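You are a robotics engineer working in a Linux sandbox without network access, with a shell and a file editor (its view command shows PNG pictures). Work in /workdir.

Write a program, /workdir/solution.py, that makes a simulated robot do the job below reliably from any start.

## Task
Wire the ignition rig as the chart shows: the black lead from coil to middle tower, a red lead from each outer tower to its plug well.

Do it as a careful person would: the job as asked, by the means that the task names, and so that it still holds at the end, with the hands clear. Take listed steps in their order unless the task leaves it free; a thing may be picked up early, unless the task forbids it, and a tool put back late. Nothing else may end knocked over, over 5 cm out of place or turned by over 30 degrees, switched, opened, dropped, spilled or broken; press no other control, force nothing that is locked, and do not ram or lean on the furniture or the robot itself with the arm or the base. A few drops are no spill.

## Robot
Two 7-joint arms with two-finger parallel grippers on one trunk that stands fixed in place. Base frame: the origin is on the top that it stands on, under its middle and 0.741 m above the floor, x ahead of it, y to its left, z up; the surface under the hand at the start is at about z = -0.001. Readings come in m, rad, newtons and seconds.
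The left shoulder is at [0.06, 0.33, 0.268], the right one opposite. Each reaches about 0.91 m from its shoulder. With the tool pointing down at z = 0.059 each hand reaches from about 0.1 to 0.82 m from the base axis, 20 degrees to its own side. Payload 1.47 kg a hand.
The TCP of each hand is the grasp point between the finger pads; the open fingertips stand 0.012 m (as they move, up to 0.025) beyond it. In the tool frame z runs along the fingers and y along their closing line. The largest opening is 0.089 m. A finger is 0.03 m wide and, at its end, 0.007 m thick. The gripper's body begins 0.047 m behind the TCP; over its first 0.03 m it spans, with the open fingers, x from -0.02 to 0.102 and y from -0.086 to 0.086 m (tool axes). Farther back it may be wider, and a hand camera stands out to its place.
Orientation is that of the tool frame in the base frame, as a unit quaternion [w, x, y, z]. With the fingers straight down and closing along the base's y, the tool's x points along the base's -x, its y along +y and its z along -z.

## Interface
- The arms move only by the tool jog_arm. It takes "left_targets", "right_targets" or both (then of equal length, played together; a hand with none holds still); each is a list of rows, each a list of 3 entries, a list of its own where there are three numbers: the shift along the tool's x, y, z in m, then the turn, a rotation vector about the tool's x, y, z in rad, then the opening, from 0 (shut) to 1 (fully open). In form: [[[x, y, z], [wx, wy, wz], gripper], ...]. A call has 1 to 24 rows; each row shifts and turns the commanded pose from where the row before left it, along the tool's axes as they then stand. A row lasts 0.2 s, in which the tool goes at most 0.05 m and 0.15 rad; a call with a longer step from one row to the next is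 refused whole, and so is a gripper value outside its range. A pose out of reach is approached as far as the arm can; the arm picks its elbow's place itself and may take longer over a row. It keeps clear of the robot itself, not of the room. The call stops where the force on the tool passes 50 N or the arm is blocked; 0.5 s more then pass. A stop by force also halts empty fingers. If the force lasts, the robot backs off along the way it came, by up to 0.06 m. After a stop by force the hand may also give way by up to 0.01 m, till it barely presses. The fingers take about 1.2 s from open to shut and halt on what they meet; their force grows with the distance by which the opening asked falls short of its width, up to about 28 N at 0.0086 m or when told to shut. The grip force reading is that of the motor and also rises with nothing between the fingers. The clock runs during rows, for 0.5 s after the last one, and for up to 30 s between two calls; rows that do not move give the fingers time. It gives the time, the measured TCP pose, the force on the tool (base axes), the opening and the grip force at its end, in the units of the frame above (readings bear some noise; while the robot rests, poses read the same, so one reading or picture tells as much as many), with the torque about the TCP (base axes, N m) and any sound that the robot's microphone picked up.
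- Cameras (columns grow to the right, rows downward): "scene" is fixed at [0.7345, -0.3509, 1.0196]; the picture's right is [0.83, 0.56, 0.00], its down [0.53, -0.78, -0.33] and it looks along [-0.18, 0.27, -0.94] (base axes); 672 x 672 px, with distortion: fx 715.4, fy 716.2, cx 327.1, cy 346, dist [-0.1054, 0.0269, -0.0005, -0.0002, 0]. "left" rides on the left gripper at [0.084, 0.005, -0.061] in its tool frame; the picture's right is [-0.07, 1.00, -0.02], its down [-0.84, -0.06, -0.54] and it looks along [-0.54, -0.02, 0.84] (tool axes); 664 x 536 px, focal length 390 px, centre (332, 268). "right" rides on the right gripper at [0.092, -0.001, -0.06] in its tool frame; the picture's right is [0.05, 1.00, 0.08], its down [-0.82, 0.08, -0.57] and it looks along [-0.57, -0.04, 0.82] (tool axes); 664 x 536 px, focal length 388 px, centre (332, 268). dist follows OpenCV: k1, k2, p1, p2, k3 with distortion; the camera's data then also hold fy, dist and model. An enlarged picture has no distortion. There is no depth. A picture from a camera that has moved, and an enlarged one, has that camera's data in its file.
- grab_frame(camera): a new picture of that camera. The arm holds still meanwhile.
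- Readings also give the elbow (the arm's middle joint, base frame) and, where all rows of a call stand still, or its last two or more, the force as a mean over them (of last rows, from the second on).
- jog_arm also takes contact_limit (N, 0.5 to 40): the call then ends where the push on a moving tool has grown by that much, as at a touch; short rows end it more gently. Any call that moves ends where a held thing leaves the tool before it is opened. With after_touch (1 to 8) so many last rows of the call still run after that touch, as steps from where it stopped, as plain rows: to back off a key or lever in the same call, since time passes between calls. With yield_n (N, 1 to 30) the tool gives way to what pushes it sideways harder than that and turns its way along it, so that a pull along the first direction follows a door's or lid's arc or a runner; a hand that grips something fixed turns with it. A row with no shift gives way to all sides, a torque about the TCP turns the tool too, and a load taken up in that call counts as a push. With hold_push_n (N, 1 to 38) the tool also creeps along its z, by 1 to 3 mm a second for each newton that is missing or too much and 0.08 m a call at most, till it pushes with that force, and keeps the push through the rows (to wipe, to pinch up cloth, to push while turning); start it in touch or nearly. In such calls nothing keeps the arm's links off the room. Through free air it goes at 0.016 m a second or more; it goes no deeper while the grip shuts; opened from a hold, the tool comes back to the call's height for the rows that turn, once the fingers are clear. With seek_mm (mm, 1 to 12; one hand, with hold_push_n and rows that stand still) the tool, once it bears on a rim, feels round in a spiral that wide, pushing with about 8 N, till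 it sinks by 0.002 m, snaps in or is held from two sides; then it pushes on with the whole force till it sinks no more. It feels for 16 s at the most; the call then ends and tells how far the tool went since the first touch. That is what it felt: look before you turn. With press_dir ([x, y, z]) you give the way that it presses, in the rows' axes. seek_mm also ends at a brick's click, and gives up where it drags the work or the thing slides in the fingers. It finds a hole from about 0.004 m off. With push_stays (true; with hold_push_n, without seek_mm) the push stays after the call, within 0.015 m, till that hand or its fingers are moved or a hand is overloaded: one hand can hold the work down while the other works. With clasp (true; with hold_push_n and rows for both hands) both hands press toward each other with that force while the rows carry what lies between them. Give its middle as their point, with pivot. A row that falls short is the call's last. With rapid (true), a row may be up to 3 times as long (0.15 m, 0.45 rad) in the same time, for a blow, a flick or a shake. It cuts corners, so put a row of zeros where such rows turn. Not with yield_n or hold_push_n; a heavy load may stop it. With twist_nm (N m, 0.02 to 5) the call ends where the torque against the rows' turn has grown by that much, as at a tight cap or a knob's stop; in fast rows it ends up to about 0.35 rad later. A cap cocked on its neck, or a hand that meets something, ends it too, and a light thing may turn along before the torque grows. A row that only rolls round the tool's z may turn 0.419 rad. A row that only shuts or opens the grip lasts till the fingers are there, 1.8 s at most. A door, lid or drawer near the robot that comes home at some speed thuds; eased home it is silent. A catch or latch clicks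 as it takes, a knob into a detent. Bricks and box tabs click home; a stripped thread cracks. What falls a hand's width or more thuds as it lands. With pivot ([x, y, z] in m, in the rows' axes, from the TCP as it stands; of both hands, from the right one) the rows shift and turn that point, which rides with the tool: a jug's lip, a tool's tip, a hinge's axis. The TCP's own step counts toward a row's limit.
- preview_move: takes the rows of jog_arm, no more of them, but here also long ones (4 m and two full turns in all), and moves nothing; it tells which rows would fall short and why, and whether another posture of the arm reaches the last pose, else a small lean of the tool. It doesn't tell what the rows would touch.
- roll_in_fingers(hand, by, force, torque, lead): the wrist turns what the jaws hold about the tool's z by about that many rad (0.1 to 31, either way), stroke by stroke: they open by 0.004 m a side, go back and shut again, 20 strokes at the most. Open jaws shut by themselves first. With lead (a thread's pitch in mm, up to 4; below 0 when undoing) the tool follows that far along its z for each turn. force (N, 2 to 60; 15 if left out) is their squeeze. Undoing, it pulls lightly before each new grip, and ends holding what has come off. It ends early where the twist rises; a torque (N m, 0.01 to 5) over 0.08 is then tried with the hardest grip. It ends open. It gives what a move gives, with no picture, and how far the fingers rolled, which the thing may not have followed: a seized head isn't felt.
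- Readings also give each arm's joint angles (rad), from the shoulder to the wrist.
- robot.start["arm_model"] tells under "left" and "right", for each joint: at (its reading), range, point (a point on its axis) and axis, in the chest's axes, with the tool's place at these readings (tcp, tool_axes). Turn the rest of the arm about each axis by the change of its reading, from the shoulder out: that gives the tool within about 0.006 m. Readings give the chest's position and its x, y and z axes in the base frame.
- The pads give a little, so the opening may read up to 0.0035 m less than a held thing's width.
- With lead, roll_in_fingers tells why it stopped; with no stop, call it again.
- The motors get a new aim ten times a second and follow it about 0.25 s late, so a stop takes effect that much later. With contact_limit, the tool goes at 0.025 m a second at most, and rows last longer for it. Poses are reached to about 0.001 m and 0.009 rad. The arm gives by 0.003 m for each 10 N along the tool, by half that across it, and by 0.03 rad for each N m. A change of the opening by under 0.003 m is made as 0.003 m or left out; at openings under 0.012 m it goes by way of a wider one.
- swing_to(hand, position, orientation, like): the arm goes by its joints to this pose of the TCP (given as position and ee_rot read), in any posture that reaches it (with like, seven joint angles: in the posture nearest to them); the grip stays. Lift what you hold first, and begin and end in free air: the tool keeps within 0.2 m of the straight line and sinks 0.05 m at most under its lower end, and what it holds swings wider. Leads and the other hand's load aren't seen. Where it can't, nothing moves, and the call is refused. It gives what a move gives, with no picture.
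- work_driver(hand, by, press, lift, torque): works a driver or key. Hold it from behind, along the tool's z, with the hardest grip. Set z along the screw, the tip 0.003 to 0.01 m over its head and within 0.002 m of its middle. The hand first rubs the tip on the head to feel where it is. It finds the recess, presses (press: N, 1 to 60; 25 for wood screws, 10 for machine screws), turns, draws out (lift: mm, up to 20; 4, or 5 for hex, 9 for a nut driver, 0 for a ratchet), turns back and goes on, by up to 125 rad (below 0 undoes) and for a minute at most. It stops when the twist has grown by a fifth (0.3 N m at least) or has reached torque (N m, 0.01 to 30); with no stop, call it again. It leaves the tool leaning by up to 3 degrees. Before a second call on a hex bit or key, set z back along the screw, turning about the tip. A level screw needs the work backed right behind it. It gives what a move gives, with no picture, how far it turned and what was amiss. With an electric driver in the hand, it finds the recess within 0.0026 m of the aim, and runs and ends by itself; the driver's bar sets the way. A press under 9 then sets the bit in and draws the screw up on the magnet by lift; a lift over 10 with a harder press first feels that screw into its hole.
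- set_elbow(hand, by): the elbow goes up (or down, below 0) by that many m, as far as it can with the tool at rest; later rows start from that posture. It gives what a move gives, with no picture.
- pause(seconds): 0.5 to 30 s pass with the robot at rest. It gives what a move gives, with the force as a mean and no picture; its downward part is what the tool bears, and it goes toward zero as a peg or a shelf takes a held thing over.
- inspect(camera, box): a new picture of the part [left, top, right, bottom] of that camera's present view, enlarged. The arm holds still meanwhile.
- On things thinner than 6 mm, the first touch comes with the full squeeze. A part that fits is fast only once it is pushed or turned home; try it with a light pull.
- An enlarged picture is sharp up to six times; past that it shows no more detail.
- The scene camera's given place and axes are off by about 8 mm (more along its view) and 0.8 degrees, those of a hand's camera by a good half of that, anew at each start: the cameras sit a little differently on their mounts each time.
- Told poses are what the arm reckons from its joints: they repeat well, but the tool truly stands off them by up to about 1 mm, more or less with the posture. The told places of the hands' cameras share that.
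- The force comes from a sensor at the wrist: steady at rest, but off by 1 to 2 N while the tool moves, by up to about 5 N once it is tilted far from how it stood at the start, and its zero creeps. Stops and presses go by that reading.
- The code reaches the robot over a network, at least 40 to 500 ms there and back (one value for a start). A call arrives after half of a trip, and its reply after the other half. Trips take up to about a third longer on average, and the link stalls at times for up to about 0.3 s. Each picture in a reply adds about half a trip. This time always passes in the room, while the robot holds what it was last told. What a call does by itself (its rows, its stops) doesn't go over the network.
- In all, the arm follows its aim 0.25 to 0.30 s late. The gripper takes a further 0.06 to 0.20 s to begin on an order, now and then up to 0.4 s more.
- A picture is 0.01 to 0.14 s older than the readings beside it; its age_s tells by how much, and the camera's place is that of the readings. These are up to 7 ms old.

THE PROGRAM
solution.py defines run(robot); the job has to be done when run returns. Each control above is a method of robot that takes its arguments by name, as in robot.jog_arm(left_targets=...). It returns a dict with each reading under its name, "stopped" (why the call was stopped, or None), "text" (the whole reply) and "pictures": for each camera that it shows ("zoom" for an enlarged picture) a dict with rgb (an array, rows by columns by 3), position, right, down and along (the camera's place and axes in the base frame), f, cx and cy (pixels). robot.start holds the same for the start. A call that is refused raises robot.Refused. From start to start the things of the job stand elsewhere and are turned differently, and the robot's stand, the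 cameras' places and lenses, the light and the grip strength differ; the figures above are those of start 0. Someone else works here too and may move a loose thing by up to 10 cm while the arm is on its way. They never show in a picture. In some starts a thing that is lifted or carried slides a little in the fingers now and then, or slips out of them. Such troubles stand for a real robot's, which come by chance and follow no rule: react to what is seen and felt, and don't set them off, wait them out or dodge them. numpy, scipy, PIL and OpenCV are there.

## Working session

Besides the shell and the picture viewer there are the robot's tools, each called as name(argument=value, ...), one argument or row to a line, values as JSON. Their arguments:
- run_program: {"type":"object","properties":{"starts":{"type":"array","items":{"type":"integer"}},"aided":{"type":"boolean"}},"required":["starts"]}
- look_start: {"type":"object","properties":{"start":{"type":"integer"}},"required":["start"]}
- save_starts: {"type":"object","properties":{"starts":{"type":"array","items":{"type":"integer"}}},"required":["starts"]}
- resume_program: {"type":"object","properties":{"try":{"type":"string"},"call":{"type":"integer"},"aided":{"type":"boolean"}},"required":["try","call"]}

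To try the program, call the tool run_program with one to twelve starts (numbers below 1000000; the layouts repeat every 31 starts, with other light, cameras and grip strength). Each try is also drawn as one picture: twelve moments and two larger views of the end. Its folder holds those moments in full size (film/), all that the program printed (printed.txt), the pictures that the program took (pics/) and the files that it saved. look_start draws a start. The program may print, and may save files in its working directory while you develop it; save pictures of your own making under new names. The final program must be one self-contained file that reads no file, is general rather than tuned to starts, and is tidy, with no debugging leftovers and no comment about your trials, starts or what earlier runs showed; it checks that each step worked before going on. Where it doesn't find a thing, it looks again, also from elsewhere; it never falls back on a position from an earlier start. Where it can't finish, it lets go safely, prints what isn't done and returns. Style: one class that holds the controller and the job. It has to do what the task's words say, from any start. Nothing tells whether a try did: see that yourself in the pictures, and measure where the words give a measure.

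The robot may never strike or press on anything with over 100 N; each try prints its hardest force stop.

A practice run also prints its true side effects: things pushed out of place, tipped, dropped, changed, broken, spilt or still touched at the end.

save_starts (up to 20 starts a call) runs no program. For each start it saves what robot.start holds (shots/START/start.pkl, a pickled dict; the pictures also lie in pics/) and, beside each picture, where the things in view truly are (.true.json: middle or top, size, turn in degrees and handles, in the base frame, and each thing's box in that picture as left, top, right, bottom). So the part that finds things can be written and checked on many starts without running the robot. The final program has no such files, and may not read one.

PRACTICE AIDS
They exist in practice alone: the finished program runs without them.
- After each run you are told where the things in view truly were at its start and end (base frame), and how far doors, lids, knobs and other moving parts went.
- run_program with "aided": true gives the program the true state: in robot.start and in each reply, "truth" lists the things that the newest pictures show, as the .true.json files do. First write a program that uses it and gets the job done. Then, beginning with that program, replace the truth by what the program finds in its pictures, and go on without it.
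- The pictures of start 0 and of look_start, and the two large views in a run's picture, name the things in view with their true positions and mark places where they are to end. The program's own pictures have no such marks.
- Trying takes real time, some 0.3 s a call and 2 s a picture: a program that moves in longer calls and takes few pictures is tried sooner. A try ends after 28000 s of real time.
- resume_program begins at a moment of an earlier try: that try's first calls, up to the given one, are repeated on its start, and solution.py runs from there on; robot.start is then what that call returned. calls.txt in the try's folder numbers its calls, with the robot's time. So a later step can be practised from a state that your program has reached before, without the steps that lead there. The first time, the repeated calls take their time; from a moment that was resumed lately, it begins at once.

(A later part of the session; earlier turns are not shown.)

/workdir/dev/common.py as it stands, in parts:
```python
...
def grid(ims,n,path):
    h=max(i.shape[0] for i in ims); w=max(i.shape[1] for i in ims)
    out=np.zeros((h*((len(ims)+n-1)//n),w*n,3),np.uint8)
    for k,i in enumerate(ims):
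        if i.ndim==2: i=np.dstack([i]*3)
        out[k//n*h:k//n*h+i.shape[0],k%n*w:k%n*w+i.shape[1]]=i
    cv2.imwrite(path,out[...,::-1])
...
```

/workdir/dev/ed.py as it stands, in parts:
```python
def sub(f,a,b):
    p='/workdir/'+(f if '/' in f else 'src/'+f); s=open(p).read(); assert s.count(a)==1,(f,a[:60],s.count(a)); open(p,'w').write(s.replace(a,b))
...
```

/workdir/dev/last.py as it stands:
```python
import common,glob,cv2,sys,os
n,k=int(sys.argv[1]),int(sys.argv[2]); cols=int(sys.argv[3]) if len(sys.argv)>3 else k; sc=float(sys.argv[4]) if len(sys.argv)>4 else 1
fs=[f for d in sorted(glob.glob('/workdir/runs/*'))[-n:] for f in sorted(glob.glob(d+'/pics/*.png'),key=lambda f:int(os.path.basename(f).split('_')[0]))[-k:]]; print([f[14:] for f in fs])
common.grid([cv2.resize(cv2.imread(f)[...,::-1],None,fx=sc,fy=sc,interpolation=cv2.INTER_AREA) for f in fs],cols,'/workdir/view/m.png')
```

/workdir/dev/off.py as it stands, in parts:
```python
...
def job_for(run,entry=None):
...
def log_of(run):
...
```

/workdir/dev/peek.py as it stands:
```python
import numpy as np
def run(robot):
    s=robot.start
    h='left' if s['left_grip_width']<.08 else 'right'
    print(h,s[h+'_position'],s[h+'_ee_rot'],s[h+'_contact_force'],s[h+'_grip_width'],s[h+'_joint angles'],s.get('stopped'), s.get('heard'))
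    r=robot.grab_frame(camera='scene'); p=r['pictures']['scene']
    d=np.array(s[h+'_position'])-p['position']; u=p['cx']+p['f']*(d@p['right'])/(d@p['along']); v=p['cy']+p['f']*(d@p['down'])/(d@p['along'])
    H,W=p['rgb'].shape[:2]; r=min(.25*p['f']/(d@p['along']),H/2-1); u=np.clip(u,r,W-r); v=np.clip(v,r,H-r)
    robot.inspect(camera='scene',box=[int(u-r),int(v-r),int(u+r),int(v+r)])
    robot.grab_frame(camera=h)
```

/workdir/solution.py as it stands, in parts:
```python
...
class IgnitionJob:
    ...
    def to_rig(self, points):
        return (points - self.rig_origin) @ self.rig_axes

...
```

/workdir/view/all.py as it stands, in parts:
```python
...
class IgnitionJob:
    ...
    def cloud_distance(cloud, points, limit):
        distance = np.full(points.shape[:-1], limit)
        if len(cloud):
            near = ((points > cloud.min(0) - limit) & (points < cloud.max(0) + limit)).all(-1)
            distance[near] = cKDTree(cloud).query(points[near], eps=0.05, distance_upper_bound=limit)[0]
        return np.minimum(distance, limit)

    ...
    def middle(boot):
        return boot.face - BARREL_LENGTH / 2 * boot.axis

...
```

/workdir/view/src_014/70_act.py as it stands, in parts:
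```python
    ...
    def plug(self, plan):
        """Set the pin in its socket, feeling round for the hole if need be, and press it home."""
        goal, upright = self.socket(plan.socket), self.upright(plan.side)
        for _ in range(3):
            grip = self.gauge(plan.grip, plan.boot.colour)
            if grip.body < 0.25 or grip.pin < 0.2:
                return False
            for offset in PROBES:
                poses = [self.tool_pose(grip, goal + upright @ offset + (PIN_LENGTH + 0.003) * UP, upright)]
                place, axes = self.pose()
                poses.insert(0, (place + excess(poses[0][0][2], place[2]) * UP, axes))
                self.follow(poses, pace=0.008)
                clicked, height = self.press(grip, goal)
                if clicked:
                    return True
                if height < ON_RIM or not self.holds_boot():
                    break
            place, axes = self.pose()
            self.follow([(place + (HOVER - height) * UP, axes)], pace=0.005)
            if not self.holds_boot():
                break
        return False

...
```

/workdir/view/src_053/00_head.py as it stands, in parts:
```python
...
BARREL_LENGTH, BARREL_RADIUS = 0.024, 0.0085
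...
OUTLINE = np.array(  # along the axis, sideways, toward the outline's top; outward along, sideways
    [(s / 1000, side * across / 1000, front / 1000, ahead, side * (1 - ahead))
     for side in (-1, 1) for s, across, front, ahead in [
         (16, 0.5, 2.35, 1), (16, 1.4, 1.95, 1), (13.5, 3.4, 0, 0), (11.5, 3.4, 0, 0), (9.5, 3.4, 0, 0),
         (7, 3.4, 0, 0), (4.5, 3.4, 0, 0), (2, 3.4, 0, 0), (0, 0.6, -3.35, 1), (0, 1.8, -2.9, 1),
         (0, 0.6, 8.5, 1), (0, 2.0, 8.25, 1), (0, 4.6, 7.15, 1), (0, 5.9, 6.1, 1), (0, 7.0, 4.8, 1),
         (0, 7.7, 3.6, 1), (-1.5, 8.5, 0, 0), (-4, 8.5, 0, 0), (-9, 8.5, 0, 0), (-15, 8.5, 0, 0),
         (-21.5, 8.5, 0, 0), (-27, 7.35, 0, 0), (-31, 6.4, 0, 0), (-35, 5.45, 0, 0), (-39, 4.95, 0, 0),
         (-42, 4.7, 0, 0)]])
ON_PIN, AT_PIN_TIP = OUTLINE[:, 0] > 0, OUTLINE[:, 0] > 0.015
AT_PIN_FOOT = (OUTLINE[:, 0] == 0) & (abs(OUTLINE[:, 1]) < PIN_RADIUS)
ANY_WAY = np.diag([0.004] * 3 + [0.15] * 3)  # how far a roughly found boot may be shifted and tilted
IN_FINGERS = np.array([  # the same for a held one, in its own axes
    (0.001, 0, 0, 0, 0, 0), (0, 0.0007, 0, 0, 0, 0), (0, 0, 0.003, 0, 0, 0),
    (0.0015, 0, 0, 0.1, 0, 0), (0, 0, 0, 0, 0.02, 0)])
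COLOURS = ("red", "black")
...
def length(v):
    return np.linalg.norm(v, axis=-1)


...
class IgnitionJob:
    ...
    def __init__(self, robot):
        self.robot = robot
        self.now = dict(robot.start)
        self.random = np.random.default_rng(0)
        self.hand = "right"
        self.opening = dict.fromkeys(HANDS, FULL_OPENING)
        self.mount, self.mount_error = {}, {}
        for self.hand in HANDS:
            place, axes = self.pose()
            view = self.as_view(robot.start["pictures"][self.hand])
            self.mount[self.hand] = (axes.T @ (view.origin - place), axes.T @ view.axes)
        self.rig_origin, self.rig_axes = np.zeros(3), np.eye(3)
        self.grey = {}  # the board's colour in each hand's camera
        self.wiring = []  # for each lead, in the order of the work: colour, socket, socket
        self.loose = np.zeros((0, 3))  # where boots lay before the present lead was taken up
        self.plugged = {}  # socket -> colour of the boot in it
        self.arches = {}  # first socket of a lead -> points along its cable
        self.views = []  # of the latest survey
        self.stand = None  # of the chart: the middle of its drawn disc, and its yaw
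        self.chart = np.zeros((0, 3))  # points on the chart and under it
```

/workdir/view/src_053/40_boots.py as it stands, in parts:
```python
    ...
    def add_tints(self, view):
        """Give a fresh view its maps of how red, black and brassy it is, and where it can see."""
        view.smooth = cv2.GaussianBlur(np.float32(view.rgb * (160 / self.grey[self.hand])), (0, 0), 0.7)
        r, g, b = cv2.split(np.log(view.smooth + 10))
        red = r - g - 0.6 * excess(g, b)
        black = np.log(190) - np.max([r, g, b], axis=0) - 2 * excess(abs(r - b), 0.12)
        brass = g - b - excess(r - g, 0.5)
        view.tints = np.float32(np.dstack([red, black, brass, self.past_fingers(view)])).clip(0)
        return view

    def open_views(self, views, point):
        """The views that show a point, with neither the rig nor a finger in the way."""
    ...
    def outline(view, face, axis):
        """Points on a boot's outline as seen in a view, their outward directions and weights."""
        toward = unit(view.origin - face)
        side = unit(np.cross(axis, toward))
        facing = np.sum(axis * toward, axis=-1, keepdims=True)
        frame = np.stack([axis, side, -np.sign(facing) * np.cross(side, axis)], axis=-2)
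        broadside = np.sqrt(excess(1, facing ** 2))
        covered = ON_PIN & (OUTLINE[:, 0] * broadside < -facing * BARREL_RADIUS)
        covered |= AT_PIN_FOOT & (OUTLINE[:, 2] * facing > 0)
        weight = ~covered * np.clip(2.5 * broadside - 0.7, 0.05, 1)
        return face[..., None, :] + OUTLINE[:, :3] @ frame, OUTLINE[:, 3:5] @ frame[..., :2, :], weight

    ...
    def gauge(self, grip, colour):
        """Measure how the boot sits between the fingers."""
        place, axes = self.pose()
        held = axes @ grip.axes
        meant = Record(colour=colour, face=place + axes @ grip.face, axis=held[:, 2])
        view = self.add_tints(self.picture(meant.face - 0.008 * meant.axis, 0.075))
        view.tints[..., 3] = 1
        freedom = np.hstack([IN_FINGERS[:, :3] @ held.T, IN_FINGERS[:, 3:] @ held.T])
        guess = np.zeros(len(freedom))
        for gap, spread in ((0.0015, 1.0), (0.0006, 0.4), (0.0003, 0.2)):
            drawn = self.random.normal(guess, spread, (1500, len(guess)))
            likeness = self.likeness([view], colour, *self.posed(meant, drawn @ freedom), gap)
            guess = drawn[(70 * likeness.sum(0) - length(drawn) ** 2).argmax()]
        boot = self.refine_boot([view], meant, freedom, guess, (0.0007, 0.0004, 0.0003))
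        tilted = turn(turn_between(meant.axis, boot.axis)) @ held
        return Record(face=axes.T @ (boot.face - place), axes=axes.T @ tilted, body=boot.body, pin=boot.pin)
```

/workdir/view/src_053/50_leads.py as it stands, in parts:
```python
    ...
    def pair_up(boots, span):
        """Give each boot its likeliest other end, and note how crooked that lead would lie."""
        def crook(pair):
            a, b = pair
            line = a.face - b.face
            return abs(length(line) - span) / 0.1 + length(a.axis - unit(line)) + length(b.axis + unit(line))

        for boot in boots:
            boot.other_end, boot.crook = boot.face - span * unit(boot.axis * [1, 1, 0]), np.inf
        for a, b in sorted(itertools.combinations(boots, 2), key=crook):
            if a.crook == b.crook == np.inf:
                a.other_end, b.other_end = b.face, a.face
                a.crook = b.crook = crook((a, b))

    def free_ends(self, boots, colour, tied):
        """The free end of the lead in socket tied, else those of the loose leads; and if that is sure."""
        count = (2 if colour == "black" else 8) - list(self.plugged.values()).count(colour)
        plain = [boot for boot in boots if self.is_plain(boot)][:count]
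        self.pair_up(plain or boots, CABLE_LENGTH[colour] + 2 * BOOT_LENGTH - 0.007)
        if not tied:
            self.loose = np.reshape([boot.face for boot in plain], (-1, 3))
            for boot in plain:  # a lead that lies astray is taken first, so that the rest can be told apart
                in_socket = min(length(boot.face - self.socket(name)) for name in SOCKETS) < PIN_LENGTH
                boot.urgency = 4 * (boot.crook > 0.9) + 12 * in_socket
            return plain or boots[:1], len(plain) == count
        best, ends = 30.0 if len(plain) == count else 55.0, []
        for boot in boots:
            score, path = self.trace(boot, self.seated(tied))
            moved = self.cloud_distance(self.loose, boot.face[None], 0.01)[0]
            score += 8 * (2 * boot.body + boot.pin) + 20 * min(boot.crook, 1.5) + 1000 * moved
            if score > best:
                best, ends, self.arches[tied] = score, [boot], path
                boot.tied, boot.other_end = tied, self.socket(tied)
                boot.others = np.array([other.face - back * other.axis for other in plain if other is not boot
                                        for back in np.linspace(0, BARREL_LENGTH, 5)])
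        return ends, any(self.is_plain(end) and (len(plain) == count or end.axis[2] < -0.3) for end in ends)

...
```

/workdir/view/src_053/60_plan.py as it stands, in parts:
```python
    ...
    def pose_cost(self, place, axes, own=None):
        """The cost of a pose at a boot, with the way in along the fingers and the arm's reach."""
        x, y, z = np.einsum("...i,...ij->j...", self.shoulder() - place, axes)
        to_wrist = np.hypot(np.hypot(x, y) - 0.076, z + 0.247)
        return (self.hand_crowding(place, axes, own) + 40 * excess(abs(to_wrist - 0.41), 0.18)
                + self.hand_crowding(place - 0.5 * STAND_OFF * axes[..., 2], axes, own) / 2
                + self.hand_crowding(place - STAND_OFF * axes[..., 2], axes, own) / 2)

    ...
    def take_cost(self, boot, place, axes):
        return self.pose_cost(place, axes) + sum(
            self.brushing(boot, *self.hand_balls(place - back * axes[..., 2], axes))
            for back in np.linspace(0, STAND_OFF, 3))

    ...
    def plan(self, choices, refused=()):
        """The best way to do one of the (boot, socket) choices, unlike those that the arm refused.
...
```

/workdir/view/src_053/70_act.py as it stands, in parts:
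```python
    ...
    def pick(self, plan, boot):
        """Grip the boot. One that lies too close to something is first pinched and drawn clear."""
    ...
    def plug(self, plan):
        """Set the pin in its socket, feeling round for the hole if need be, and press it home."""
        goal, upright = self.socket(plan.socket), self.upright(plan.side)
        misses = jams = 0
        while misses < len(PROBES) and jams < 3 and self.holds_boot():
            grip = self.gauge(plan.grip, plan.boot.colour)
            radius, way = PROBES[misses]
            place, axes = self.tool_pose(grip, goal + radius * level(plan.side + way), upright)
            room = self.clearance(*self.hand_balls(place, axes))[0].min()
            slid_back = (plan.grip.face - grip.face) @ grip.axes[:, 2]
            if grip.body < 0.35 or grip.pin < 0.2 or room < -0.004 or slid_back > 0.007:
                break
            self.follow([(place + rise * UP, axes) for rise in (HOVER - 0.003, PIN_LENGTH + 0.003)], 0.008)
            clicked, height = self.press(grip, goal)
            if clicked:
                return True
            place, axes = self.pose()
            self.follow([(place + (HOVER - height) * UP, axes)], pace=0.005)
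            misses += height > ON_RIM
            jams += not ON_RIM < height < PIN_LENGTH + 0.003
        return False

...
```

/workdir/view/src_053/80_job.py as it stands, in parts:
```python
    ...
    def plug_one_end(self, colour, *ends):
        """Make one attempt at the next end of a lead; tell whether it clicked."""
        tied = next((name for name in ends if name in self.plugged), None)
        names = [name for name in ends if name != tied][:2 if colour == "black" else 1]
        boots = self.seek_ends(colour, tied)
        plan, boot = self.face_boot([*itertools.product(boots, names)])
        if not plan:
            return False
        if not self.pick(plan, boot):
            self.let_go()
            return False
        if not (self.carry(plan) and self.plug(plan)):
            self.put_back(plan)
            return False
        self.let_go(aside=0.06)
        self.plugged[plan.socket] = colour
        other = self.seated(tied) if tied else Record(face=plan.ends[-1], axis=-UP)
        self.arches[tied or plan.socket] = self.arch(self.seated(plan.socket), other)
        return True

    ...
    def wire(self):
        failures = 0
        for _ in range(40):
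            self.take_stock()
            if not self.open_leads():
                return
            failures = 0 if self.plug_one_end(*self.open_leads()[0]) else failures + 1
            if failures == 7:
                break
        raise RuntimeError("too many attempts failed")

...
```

```bash
cd /workdir/dev; cat ed.py; python - <<'E'
from ed import *
sub('00_head.py','''         (16, 0.5, 2.35, 1), (16, 1.4, 1.95, 1), (13.5, 3.4, 0, 0), (11.5, 3.4, 0, 0), (9.5, 3.4, 0, 0),
         (7, 3.4, 0, 0), (4.5, 3.4, 0, 0), (2, 3.4, 0, 0), (0, 0.6, -3.35, 1), (0, 1.8, -2.9, 1),
         (0, 0.6, 8.5, 1), (0, 2.0, 8.25, 1), (0, 4.6, 7.15, 1), (0, 5.9, 6.1, 1), (0, 7.0, 4.8, 1),
         (0, 7.7, 3.6, 1), (-1.5, 8.5, 0, 0), (-4, 8.5, 0, 0), (-9, 8.5, 0, 0), (-15, 8.5, 0, 0),
         (-21.5, 8.5, 0, 0), (-27, 7.35, 0, 0), (-31, 6.4, 0, 0), (-35, 5.45, 0, 0), (-39, 4.95, 0, 0),
         (-42, 4.7, 0, 0)]])''','''         (16, 0.5, 2.35, 1), (16, 1.4, 1.95, 1), *[(s, 3.45, 0, 0) for s in (13.5, 11.5, 9.5, 7, 4.5, 2)],
         (0, 0.6, -3.35, 1), (0, 1.8, -2.9, 1), (0, 0.6, 8.5, 1), (0, 2.0, 8.25, 1), (0, 4.6, 7.15, 1),
         (0, 5.9, 6.1, 1), (0, 7.0, 4.8, 1), (0, 7.7, 3.6, 1),
         *[(s, 8.5, 0, 0) for s in (-1.5, -4, -9, -15, -21.5)],
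         (-27, 7.35, 0, 0), (-31, 6.4, 0, 0), (-35, 5.45, 0, 0), (-39, 4.95, 0, 0), (-42, 4.7, 0, 0)]])''')
sub('00_head.py','''ANY_WAY = np''','''BETWEEN_PADS = (OUTLINE[:, 0] < -0.005) & (OUTLINE[:, 0] > -BARREL_LENGTH)
ANY_WAY = np''')
sub('00_head.py','''    (0.001, 0, 0, 0, 0, 0), (0, 0.0007, 0, 0, 0, 0), (0, 0, 0.003, 0, 0, 0),
    (0.0015, 0, 0, 0.1, 0, 0), (0, 0, 0, 0, 0.02, 0)])''','''    (0.005, 0, 0, 0, 0, 0), (0, 0.0007, 0, 0, 0, 0), (0, 0, 0.005, 0, 0, 0),
    (0.002, 0, 0, 0.15, 0, 0), (0, 0, 0, 0, 0.02, 0)])''')
sub('40_boots.py','''        return view

    def open_views''','''        view.hidden = False  # which points of a boot's outline can't show in it
        return view

    def open_views''')
sub('40_boots.py','''        covered |= AT_PIN_FOOT & (OUTLINE[:, 2] * facing > 0)
''','''        covered |= AT_PIN_FOOT & (OUTLINE[:, 2] * facing > 0) | view.hidden
''')
sub('40_boots.py','''meant.face - 0.008 * meant.axis, 0.075))
        view.tints[..., 3] = 1
''','''meant.face - 0.006 * meant.axis, 0.08))
        view.tints[..., 3], view.hidden = 1, BETWEEN_PADS
''')
sub('40_boots.py','(1500, len(guess))','(4000, len(guess))')
sub('70_act.py','grip.body < 0.35','grip.body < 0.25')
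E
OMP_NUM_THREADS=1 python gtest.py 1
python - <<'E'
import cv2,glob,common
ims=[]
for run,k in [(338,417),(338,438),(339,352),(339,377),(339,399),(339,442),(339,461),(339,466),(339,487),(341,260),(341,293),(346,389),(346,419),(347,293),(347,335),(347,376),(349,476),(349,508)]:
    f=glob.glob(f'/workdir/runs/053_start{run}/pics/{k:03d}_*.png')[0]
    im=cv2.resize(cv2.imread(f)[...,::-1],None,fx=.4,fy=.4,interpolation=cv2.INTER_AREA); cv2.putText(im,f'{run}:{k}',(3,14),0,.5,(0,255,0),1); ims.append(im)
common.grid(ims,5,'/workdir/view/m.png')
E
```

```text
def sub(f,a,b):
    p='/workdir/'+(f if '/' in f else 'src/'+f); s=open(p).read(); assert s.count(a)==1,(f,a[:60],s.count(a)); open(p,'w').write(s.replace(a,b))
def meth(f,name,new):
    """replace a whole method"""
    import re
    p='/workdir/'+(f if '/' in f else 'src/'+f); s=open(p).read()
    m=re.search(r'(    @staticmethod\n)?    def '+name+r'\(.*?(?=\n    (def |@|# ---)|\Z)',s,re.S); assert m,name
    tail=s[m.end():]
    open(p,'w').write(s[:m.start()]+new.rstrip('\n')+('\n' if tail else '\n\n')+tail if new else s[:m.start()]+tail.lstrip('\n'))
016_start13 349 r [-8. -1. -1.] 36 | err [14.  -0.  -5.9] t2 0.35/0.68
016_start17 152 r [-4.  0.  1.] 8 | err [ 0.6 -0.5 -0.9] t8 0.86/0.83
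016_start7 419 r [ 1.  0. -0.] 27 | err [ 0.7 -0.5  0.1] t26 0.76/0.84
016_start7 529 r [ 0.  0. -4.] 6 | err [-0.1 -0.3 -0.4] t6 0.68/0.83
018_start11 49 b [-3. -0. -1.] 1 | err [0.6 0.5 0.2] t1 0.77/0.84
021_start63 136 r [ -2.  -0. -10.] 1 | err [-0.4 -0.2  0.3] t1 0.78/0.84
021_start68 305 r [-6. -0.  0.] 3 | err [-1.3  0.1 -0.4] t3 0.85/0.84
021_start70 53 b [-2.  1.  1.] 25 | err [ 5.9 -0.8  1.4] t9 0.38/0.42
028_start100 386 r [0. 0. 4.] 2 | err [-0.3 -0.2 -0.4] t2 0.88/0.83
028_start205 213 r [ 3. -0. -0.] 1 | err [0.5 0.6 0.3] t1 0.87/0.84
028_start205 295 r [ 4. -0. -1.] 0 | err [-0.4  0.2  0.8] t1 0.84/0.84
028_start205 376 r [ 3. -0. -1.] 0 | err [-0.8  0.2  0.1] t1 0.87/0.84
028_start228 322 r [-6. -1.  2.] 2 | err [-0.1  0.5  1. ] t2 0.83/0.82
028_start237 372 r [-1. -0.  5.] 4 | err [ 0.5  0.4 -0.7] t4 0.85/0.84
052_start302 501 r [ 3.  0. -0.] 1 | err [-1.3 -0.2  0.4] t1 0.88/0.82
052_start326 148 b [-6.  1.  0.] 11 | err [ 1.4 -0.5  0.1] t10 0.66/0.78
052_start326 358 r [-0.  0.  5.] 1 | err [-0.6  0.  -1.2] t1 0.86/0.78
052_start326 538 r [1. 1. 9.] 9 | err [ 0.3 -0.6 -0.9] t8 0.87/0.79
052_start330 216 r [-3. -0.  8.] 3 | err [-0.7  0.3  0.9] t3 0.87/0.80
052_start333 566 r [-2.  0.  4.] 3 | err [0.8 0.2 0.5] t2 0.84/0.83
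053_start346 106 b [10. -0.  3.] 2 | err [-0.5 -0.3 -0.4] t2 0.83/0.83
053_start349 200 r [-4.  0.  1.] 0 | err [-0.7 -0.1  0.2] t0 0.87/0.76
black 128 mean [-0.023  0.001 -0.16 ] abs x pct [0.424 1.363 1.922 2.881] tilt [0.307 0.623 0.868 1.093]
red 425 mean [-0.152 -0.02  -0.06 ] abs x pct [0.469 1.298 2.028 3.617] tilt [0.339 0.762 1.585 3.162]
slid black abs x pct [0.5   1.44  2.003 2.9  ] tip change [0.088 0.344 0.836 1.258] tilt [0.324 0.689 0.997 1.421]
slid red abs x pct [ 0.495  1.294  2.75  11.612] tip change [0.085 0.411 2.66  9.292] tilt [0.332 0.796 1.7   5.018]
```

View /workdir/view/m.png

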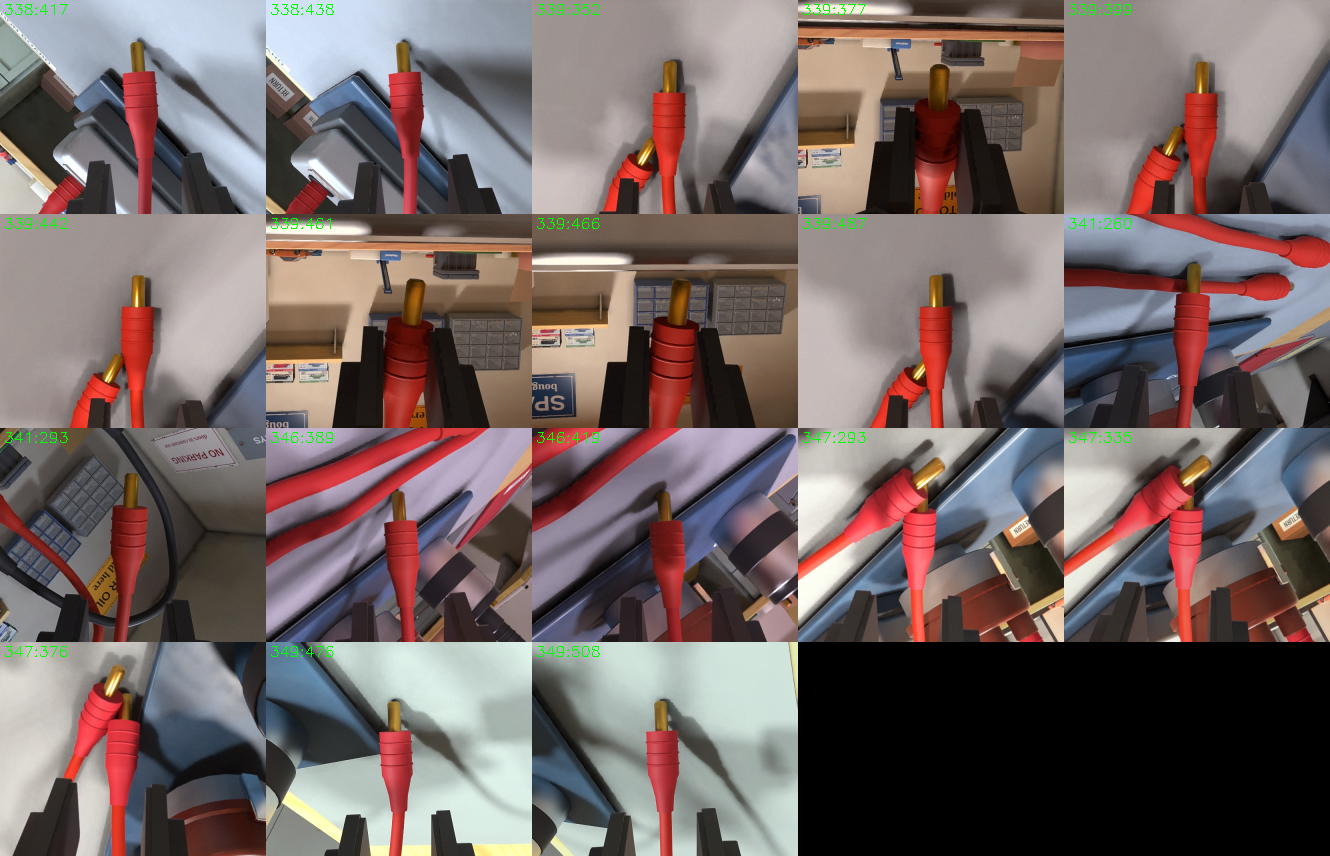

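```bash
cd /workdir/dev; cat > ep1.py <<'E'
import sys,glob,os
for a in sys.argv[2:]:
    st,pic=a.split(':'); d=f'/workdir/runs/{sys.argv[1]}_start{st}'
    C=[l.split() for l in open(d+'/calls.txt')]
    pics=sorted(int(os.path.basename(f).split('_')[0]) for f in glob.glob(d+'/pics/*.png') if not os.path.basename(f).startswith('000'))
    P=[i for i,c in enumerate(C) if c[3] in('grab_frame','inspect')]
    i=P[pics.index(int(pic))]; out=[]
    for k in range(i,len(C)):
        out.append(f"{C[k][0]}{C[k][3][0]}{float(C[k][1])-float(C[k-1][1]):.1f}"+''.join(C[k][4:]))
        if C[k][3]=='grab_frame': break
    print(a,*out)
E
python ep1.py 053 338:417 338:438 341:260 346:389 349:476 339:352 339:399 339:442 347:293 347:335
```

```text
338:417 365i0.5 366j2.5 367j2.7 368j1.7 369j2.6 370s3.2 371j1.5 372g0.5
338:438 385i0.5 386j2.4 387j2.9 388j1.8 389j3.3 390j4.0 391i0.5 392j1.9 393j1.6 394j1.7 395j1.7 396j1.6 397j1.7 398j1.6 399j1.7 400j1.7 401j1.9 402j1.6 403j3.2 404j2.5 405s2.7 406j1.4 407g0.5
341:260 223i0.1 224j2.0 225j1.8 226j1.4 227j1.5 228j2.0 229j3.4 230j0.8 231j3.4 232j0.9 233j4.2 234j5.8 235j1.9 236j1.6 237s4.1 238j1.0 239g0.2
346:389 345i0.1 346j1.7 347j2.2 348j1.4 349j2.1 350j2.0 351j3.3 352j0.8 353j2.8 354j0.8 355j4.6 356j8.8 357j1.8 358s2.7 359j1.0 360g0.1
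349:476 428i0.2 429j2.1 430j2.5 431j1.6 432j2.7 433j1.8 434j2.2 435j2.6 436j0.9 437j2.3 438j0.9 439j4.4 440j8.9 441j2.0 442s2.1 443j1.2 444g0.3
339:352 308i0.4 309j2.0 310j2.1 311j2.2 312j4.5 313j1.3 314j1.7 315j1.2 316j1.5 317j1.4 318j1.2 319j1.6 320j1.8 321j1.4 322j1.4 323j1.4 324j1.4 325j1.6 326j2.2 327j1.4 328j1.6 329j1.4 330j3.0 331j5.2 332i0.2 333j6.0 334j2.4 335j1.8 336j2.4 337s2.8 338j1.3 339g0.2
339:399 352i0.2 353j2.2 354j1.7 355j2.0 356j4.6 357j1.6 358j1.6 359j1.4 360j1.5 361j1.2 362j1.4 363j1.6 364j2.2 365j1.4 366j1.3 367j1.4 368j1.2 369j1.6 370j2.2 371j1.4 372j1.4 373j1.2 374j1.4 375j1.0 376j2.4 377j2.3 378s2.1 379j1.2 380g0.3
339:442 393i0.2 394j2.1 395j1.9 396j2.2 397j4.2 398j1.8 399j2.0 400j1.8 401j1.3 402j1.4 403j1.3 404j1.4 405j2.6 406j1.2 407j1.7 408j1.4 409j3.0 410j5.2 411i0.3 412j1.8 413j1.4 414j1.6 415j1.6 416i0.3 417j5.7 418j2.4 419j1.4 420j2.5 421s3.0 422j1.2 423g0.2
347:293 252i0.3 253j2.2 254j1.7 255j1.8 256j3.9 257j2.4 258j5.2 259j1.1 260j2.5 261s2.6 262j1.2 263g0.3
347:335 291i0.3 292j2.4 293j1.8 294j1.9 295j3.5 296j2.4 297j5.1 298j1.0 299j2.4 300s2.4 301j1.2 302g0.3
```

```bash
cd /workdir; sed -i 's/^    r=robot.grab_frame(camera=.scene.); p=/    print(s["text"][:300])\n&/' dev/peek.py; cp dev/peek.py solution.py
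```

```text
(no output)
```

resume_program(
  try="053_start347",
  call=257,
)

```text
start 347: the program ran to its end; ended at 483 s after 3 calls; force stops 0; side effects: none; picture: runs/058_start347/film.png
truly, at the start (base frame, m): coil lead middle [0.516, 0.134, 0.01]; black lead boot middle [0.676, 0.123, 0.014], turned -92.0 degrees; black lead boot middle [0.356, 0.145, 0.014], turned 82.0 degrees; red plug lead middle [0.599, 0.101, 0.01]; red lead boot middle [0.838, 0.084, 0.014], turned 81.0 degrees; red lead boot middle [0.359, 0.118, 0.014], turned 77.0 degrees; red plug lead middle [0.427, 0.086, 0.01]; red lead boot middle [0.667, 0.069, 0.014], turned 63.0 degrees; red lead boot middle [0.188, 0.103, 0.014], turned -78.0 degrees; red plug lead middle [0.595, 0.047, 0.01]; red lead boot middle [0.834, 0.03, 0.014], turned 81.0 degrees; red lead boot middle [0.356, 0.064, 0.014], turned 77.0 degrees; red plug lead middle [0.424, 0.032, 0.01]; red lead boot middle [0.663, 0.015, 0.014], turned 62.0 degrees; red lead boot middle [0.184, 0.049, 0.014], turned -78.0 degrees; ignition rig middle [0.523, 0.23, 0.061], turned 176.0 degrees
truly, at the end (base frame, m): coil lead middle [0.387, 0.237, 0.216]; black lead boot middle [0.328, 0.243, 0.123], turned 22.0 degrees; black lead boot middle [0.438, 0.236, 0.129], turned 108.0 degrees; red plug lead middle [0.607, 0.103, 0.01]; red lead boot middle [0.846, 0.083, 0.014], turned -93.0 degrees; red lead boot middle [0.378, 0.159, 0.014], turned -110.0 degrees; red plug lead middle [0.56, 0.198, 0.147]; red lead boot middle [0.712, 0.216, 0.081], turned 80.0 degrees; red lead boot middle [0.371, 0.176, 0.031], turned -73.0 degrees; red plug lead middle [0.604, 0.048, 0.01];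 red lead boot middle [0.843, 0.029, 0.014], turned 6.0 degrees; red lead boot middle [0.367, 0.08, 0.014], turned -99.0 degrees; red plug lead middle [0.533, 0.226, 0.215]; red lead boot middle [0.416, 0.261, 0.119], turned -128.0 degrees; red lead boot middle [0.652, 0.22, 0.082], turned -151.0 degrees; ignition board middle [0.518, 0.158, 0.001], turned 176.0 degrees
left [0.3182, 0.0852, 0.059] [0.201, -0.228, 0.889, 0.343] [-0.4, -0.6, 0.8] 0.0248 [1.491, 0.408, -0.424, 2.19, -0.417, 1.216, -1.316] None None
t: 481.5
left_position: [0.3182, 0.0852, 0.059]
left_ee_rot: [0.201, -0.228, 0.889, 0.343]
left_contact_force: [-0.4, -0.6, 0.8]
left_moment: [-0.05, -0.03, -0.03]
left_grip_width: 0.0248
left_grasp_force: 0.0
left_joint angles: [1.491, 0.408, -0.424, 2.19, -0.417, 1.216, -1.316]
left_elbow: [0.094,
```

resume_program(
  try="053_start347",
  call=296,
)

```text
start 347: the program ran to its end; ended at 591 s after 3 calls; force stops 0; side effects: none; picture: runs/059_start347/film.png
truly, at the start (base frame, m): coil lead middle [0.516, 0.134, 0.01]; black lead boot middle [0.676, 0.123, 0.014], turned -92.0 degrees; black lead boot middle [0.356, 0.145, 0.014], turned 82.0 degrees; red plug lead middle [0.599, 0.101, 0.01]; red lead boot middle [0.838, 0.084, 0.014], turned 81.0 degrees; red lead boot middle [0.359, 0.118, 0.014], turned 77.0 degrees; red plug lead middle [0.427, 0.086, 0.01]; red lead boot middle [0.667, 0.069, 0.014], turned 63.0 degrees; red lead boot middle [0.188, 0.103, 0.014], turned -78.0 degrees; red plug lead middle [0.595, 0.047, 0.01]; red lead boot middle [0.834, 0.03, 0.014], turned 81.0 degrees; red lead boot middle [0.356, 0.064, 0.014], turned 77.0 degrees; red plug lead middle [0.424, 0.032, 0.01]; red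 lead boot middle [0.663, 0.015, 0.014], turned 62.0 degrees; red lead boot middle [0.184, 0.049, 0.014], turned -78.0 degrees; ignition rig middle [0.523, 0.23, 0.061], turned 176.0 degrees
truly, at the end (base frame, m): coil lead middle [0.387, 0.237, 0.216]; black lead boot middle [0.328, 0.243, 0.123], turned 21.0 degrees; black lead boot middle [0.438, 0.236, 0.129], turned 107.0 degrees; red plug lead middle [0.608, 0.103, 0.01]; red lead boot middle [0.847, 0.084, 0.014], turned -93.0 degrees; red lead boot middle [0.379, 0.16, 0.014], turned -110.0 degrees; red plug lead middle [0.56, 0.198, 0.146]; red lead boot middle [0.712, 0.216, 0.081], turned 80.0 degrees; red lead boot middle [0.37, 0.176, 0.031], turned -74.0 degrees; red plug lead middle [0.604, 0.048, 0.01]; red lead boot middle [0.843, 0.029, 0.014], turned 60.0 degrees; red lead boot middle [0.367, 0.08, 0.014], turned -95.0 degrees; red plug lead middle [0.533, 0.227, 0.215]; red lead boot middle [0.416, 0.261, 0.119], turned -127.0 degrees; red lead boot middle [0.652, 0.22, 0.082], turned -150.0 degrees; ignition board middle [0.518, 0.158, 0.001], turned 176.0 degrees
left [0.3246, 0.0931, 0.059] [0.229, -0.23, 0.883, 0.34] [-0.3, -0.3, 0.9] 0.0248 [0.33, 0.527, 0.806, 2.168, -0.869, 1.503, -0.942] None None
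t: 589.9
left_position: [0.3246, 0.0931, 0.059]
left_ee_rot: [0.229, -0.23, 0.883, 0.34]
left_contact_force: [-0.3, -0.3, 0.9]
left_moment: [-0.08, -0.02, -0.03]
left_grip_width: 0.0248
left_grasp_force: 0.0
left_joint angles: [0.33, 0.527, 0.806, 2.168, -0.869, 1.503, -0.942]
left_elbow: [0.217, 0.
```

```bash
cd /workdir/dev; cat ../src/*.py > ../solution.py; python last.py 2 2 4 .5
```

```text
['058_start347/pics/302_zoom.png', '058_start347/pics/303_left.png', '059_start347/pics/346_zoom.png', '059_start347/pics/347_left.png']
```

View /workdir/view/m.png

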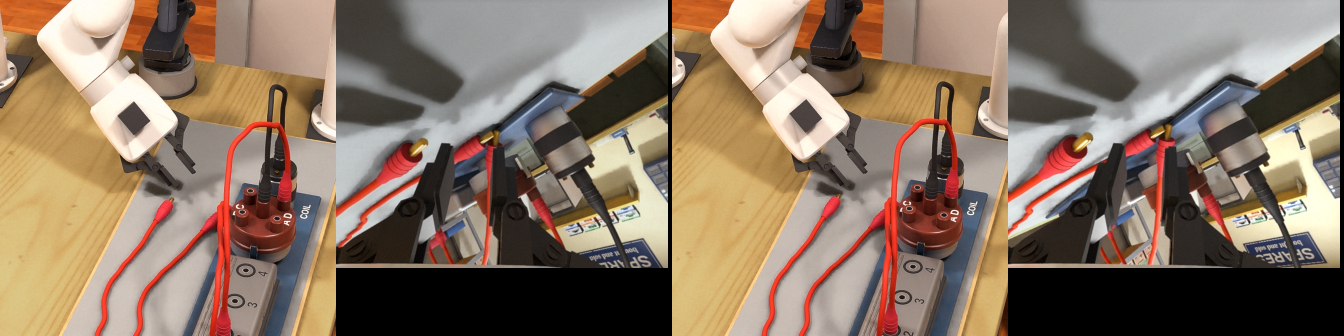

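```bash
cd /workdir/dev; python - <<'E'
from ed import *
sub('00_head.py','''        self.views = []  # of the latest survey
''','''        self.tried = []  # the plans that have been begun since a boot last went in
        self.views = []  # of the latest survey
''')
sub('60_plan.py','''        return self.pose_cost(place, axes) + sum(
''','''        """The cost of a pose in which a boot is taken; it is higher if one like it has just failed."""
        repeats = sum((length(place - plan.places[0]) < 0.04)
                      / (0.25 + 0.5 * length(length(axes - plan.axes[0])) ** 2) for plan in self.tried)
        return repeats + self.pose_cost(place, axes) + sum(
''')
sub('80_job.py','''        if not self.pick(plan, boot):
''','''        self.tried.append(plan)
        if not self.pick(plan, boot):
''')
sub('80_job.py','''        self.plugged[plan.socket] = colour
''','''        self.plugged[plan.socket], self.tried = colour, []
''')
sub('80_job.py','range(40)','range(50)')
sub('80_job.py','failures == 7','failures == 9')
sub('50_leads.py','''        if not tied:
            self.loose =''','''        for boot in boots:
            boot.others = np.array([other.face - back * other.axis for other in plain if other is not boot
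                                    for back in np.linspace(-0.012, BARREL_LENGTH, 7)])
        if not tied:
            self.loose =''')
sub('50_leads.py','''                boot.others = np.array([other.face - back * other.axis for other in plain if other is not boot
                                        for back in np.linspace(0, BARREL_LENGTH, 5)])
''','')
sub('50_leads.py','''                boot.urgency = 4 * (boot.crook > 0.9) + 12 * in_socket
''','''                hemmed = 0.024 - self.cloud_distance(boot.others, self.middle(boot)[None], 0.024)[0]
                boot.urgency = 4 * (boot.crook > 0.9) + 12 * in_socket - 300 * hemmed
''')
E
grep -n "bearable" ../src/70_act.py; grep -h PLAN ../runs/0{28,37,52}_*/say.txt | grep -o ' c[-0-9.]*' | tr -d ' c' | python -c "
import sys,numpy as np; x=np.array([float(l) for l in sys.stdin if l.strip()]); print(len(x),np.percentile(x,[5,25,50,75,90,95,99,100]))"
```

```text
9:        for bearable in (10, 12, 16, 22, 30):
11:            if plans[0].cost < bearable:
226 [ 1.4    2.2    3.55   6.775  9.95  10.675 16.375 17.5  ]
```

```bash
cd /workdir; cat src/*.py > solution.py; awk 'length>110' solution.py; cat dev/t_330.py | head -30; cat > dev/t_rep.py <<'E'
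from off import *
import time
L=log_of('052_start333'); P=[l for l in L if l.get('kind')=='plan' and 380<l['call']<430]
l=P[0]; j=job_for('052_start333',l); j.tried=[]
for k in range(4):
    t=time.time(); p=j.plan(l['choices']); print(l['call'],p.socket,'%.1f'%p.cost,np.degrees(p.draft[[1,4,5]]).round(),j.to_rig(p.places[0]),'%.0fs'%(time.time()-t)); j.tried.append(p)
E
cd dev; OMP_NUM_THREADS=1 python t_rep.py; grep -n "PLAN A" ../runs/052_start333/say.txt
```

```text
from off import *
def job330():
    j=S.IgnitionJob(FakeRobot(pickle.load(open('/workdir/shots/330/start.pkl','rb')))); j.hand='left'
    j.rig_origin=np.array([.573,.308,.007]); j.rig_axes=turn(np.radians(180.4)*UP)
    j.plugged={'middle':'black','coil':'black','D':'red','2':'red'}
    j.arches={'middle':j.arch(j.seated('middle'),j.seated('coil')),'D':j.arch(j.seated('2'),j.seated('D'))}
    M=[((.899,.187),1),((.419,.183),-1),((.73,.159),1),((.25,.155),-1),((.9,.133),1),((.42,.129),-1)]
    B=[Record(colour='red',face=np.array([x+.012*s,y,.0155]),axis=np.array([s,0.,0]),body=.9,pin=.8,tied=None,crook=np.inf,urgency=0) for (x,y),s in M]
    B,_=j.free_ends(B,'red',None)
    return j,B
def tell(j,p):
    f=p.places+p.axes@p.grip.face
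    print(j.to_rig(p.boot.face)[:2],p.socket,'c%.1f'%p.cost,'side%.0f'%np.degrees(wrapped(p.side-bearing(j.rig_axes[:,0]))),'lean%.0f'%np.degrees(p.draft[1]),'land',j.to_rig(p.landing)[:2],'way',j.to_rig(p.draft[7:10]),p.draft[10:12],j.to_rig(p.draft[12:15]),p.draft[15:17],flush=True)
if __name__=='__main__':
    j,B=job330()
    for k in range(int(sys.argv[1]),int(sys.argv[2])):
        j.random=np.random.default_rng(k)
        for ch in (B,[B[2]],[B[3]]): tell(j,j.plan([(b,'1') for b in ch]))
403 A 10.4 [ 35.  23. 303.] [0.166 0.161 0.035] 8s
403 A 13.5 [ 42.  -8. 304.] [0.173 0.15  0.035] 7s
403 A 16.0 [ 32.  26. 305.] [0.164 0.161 0.035] 7s
403 A 19.2 [ 35. -13. 302.] [0.174 0.149 0.036] 7s
75:[403 t=795 r=1509 c=152] PLAN A [182, 162, 7] c10.4 g35/4.7/-5 r23 side130 
76:[403 t=795 r=1516 c=158] PLAN A [182, 162, 7] c10.3 g34/5.0/-5 r26 side130 
81:[432 t=863 r=1635 c=172] PLAN A [158, 127, 8] c10.9 g29/6.9/2 r40 side130 
82:[432 t=863 r=1641 c=179] PLAN A [158, 127, 8] c10.7 g32/6.7/-6 r35 side132 
88:[460 t=930 r=1789 c=194] PLAN A [155, 125, 9] c9.8 g39/6.2/-6 r49 side131 
94:[487 t=988 r=1921 c=211] PLAN A [152, 123, 9] c9.8 g38/6.3/-6 r50 side130 
99:[515 t=1052 r=2072 c=226] PLAN A [127, 113, 150] c9.7 g34/6.3/-6 r60 side131 
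```

```bash
cd /workdir/dev; python - <<'E'
from ed import *
sub('80_job.py','self.tried.append(plan)','self.tried = self.tried[-2:] + [plan]')
sub('00_head.py','# the plans that have been begun since a boot last went in','# the last few plans that were begun since a boot went in')
E
cd ..; cat src/*.py > solution.py; awk 'length>110' solution.py; python -c "import ast;ast.parse(open('solution.py').read())"
```

```text
(no output)
```

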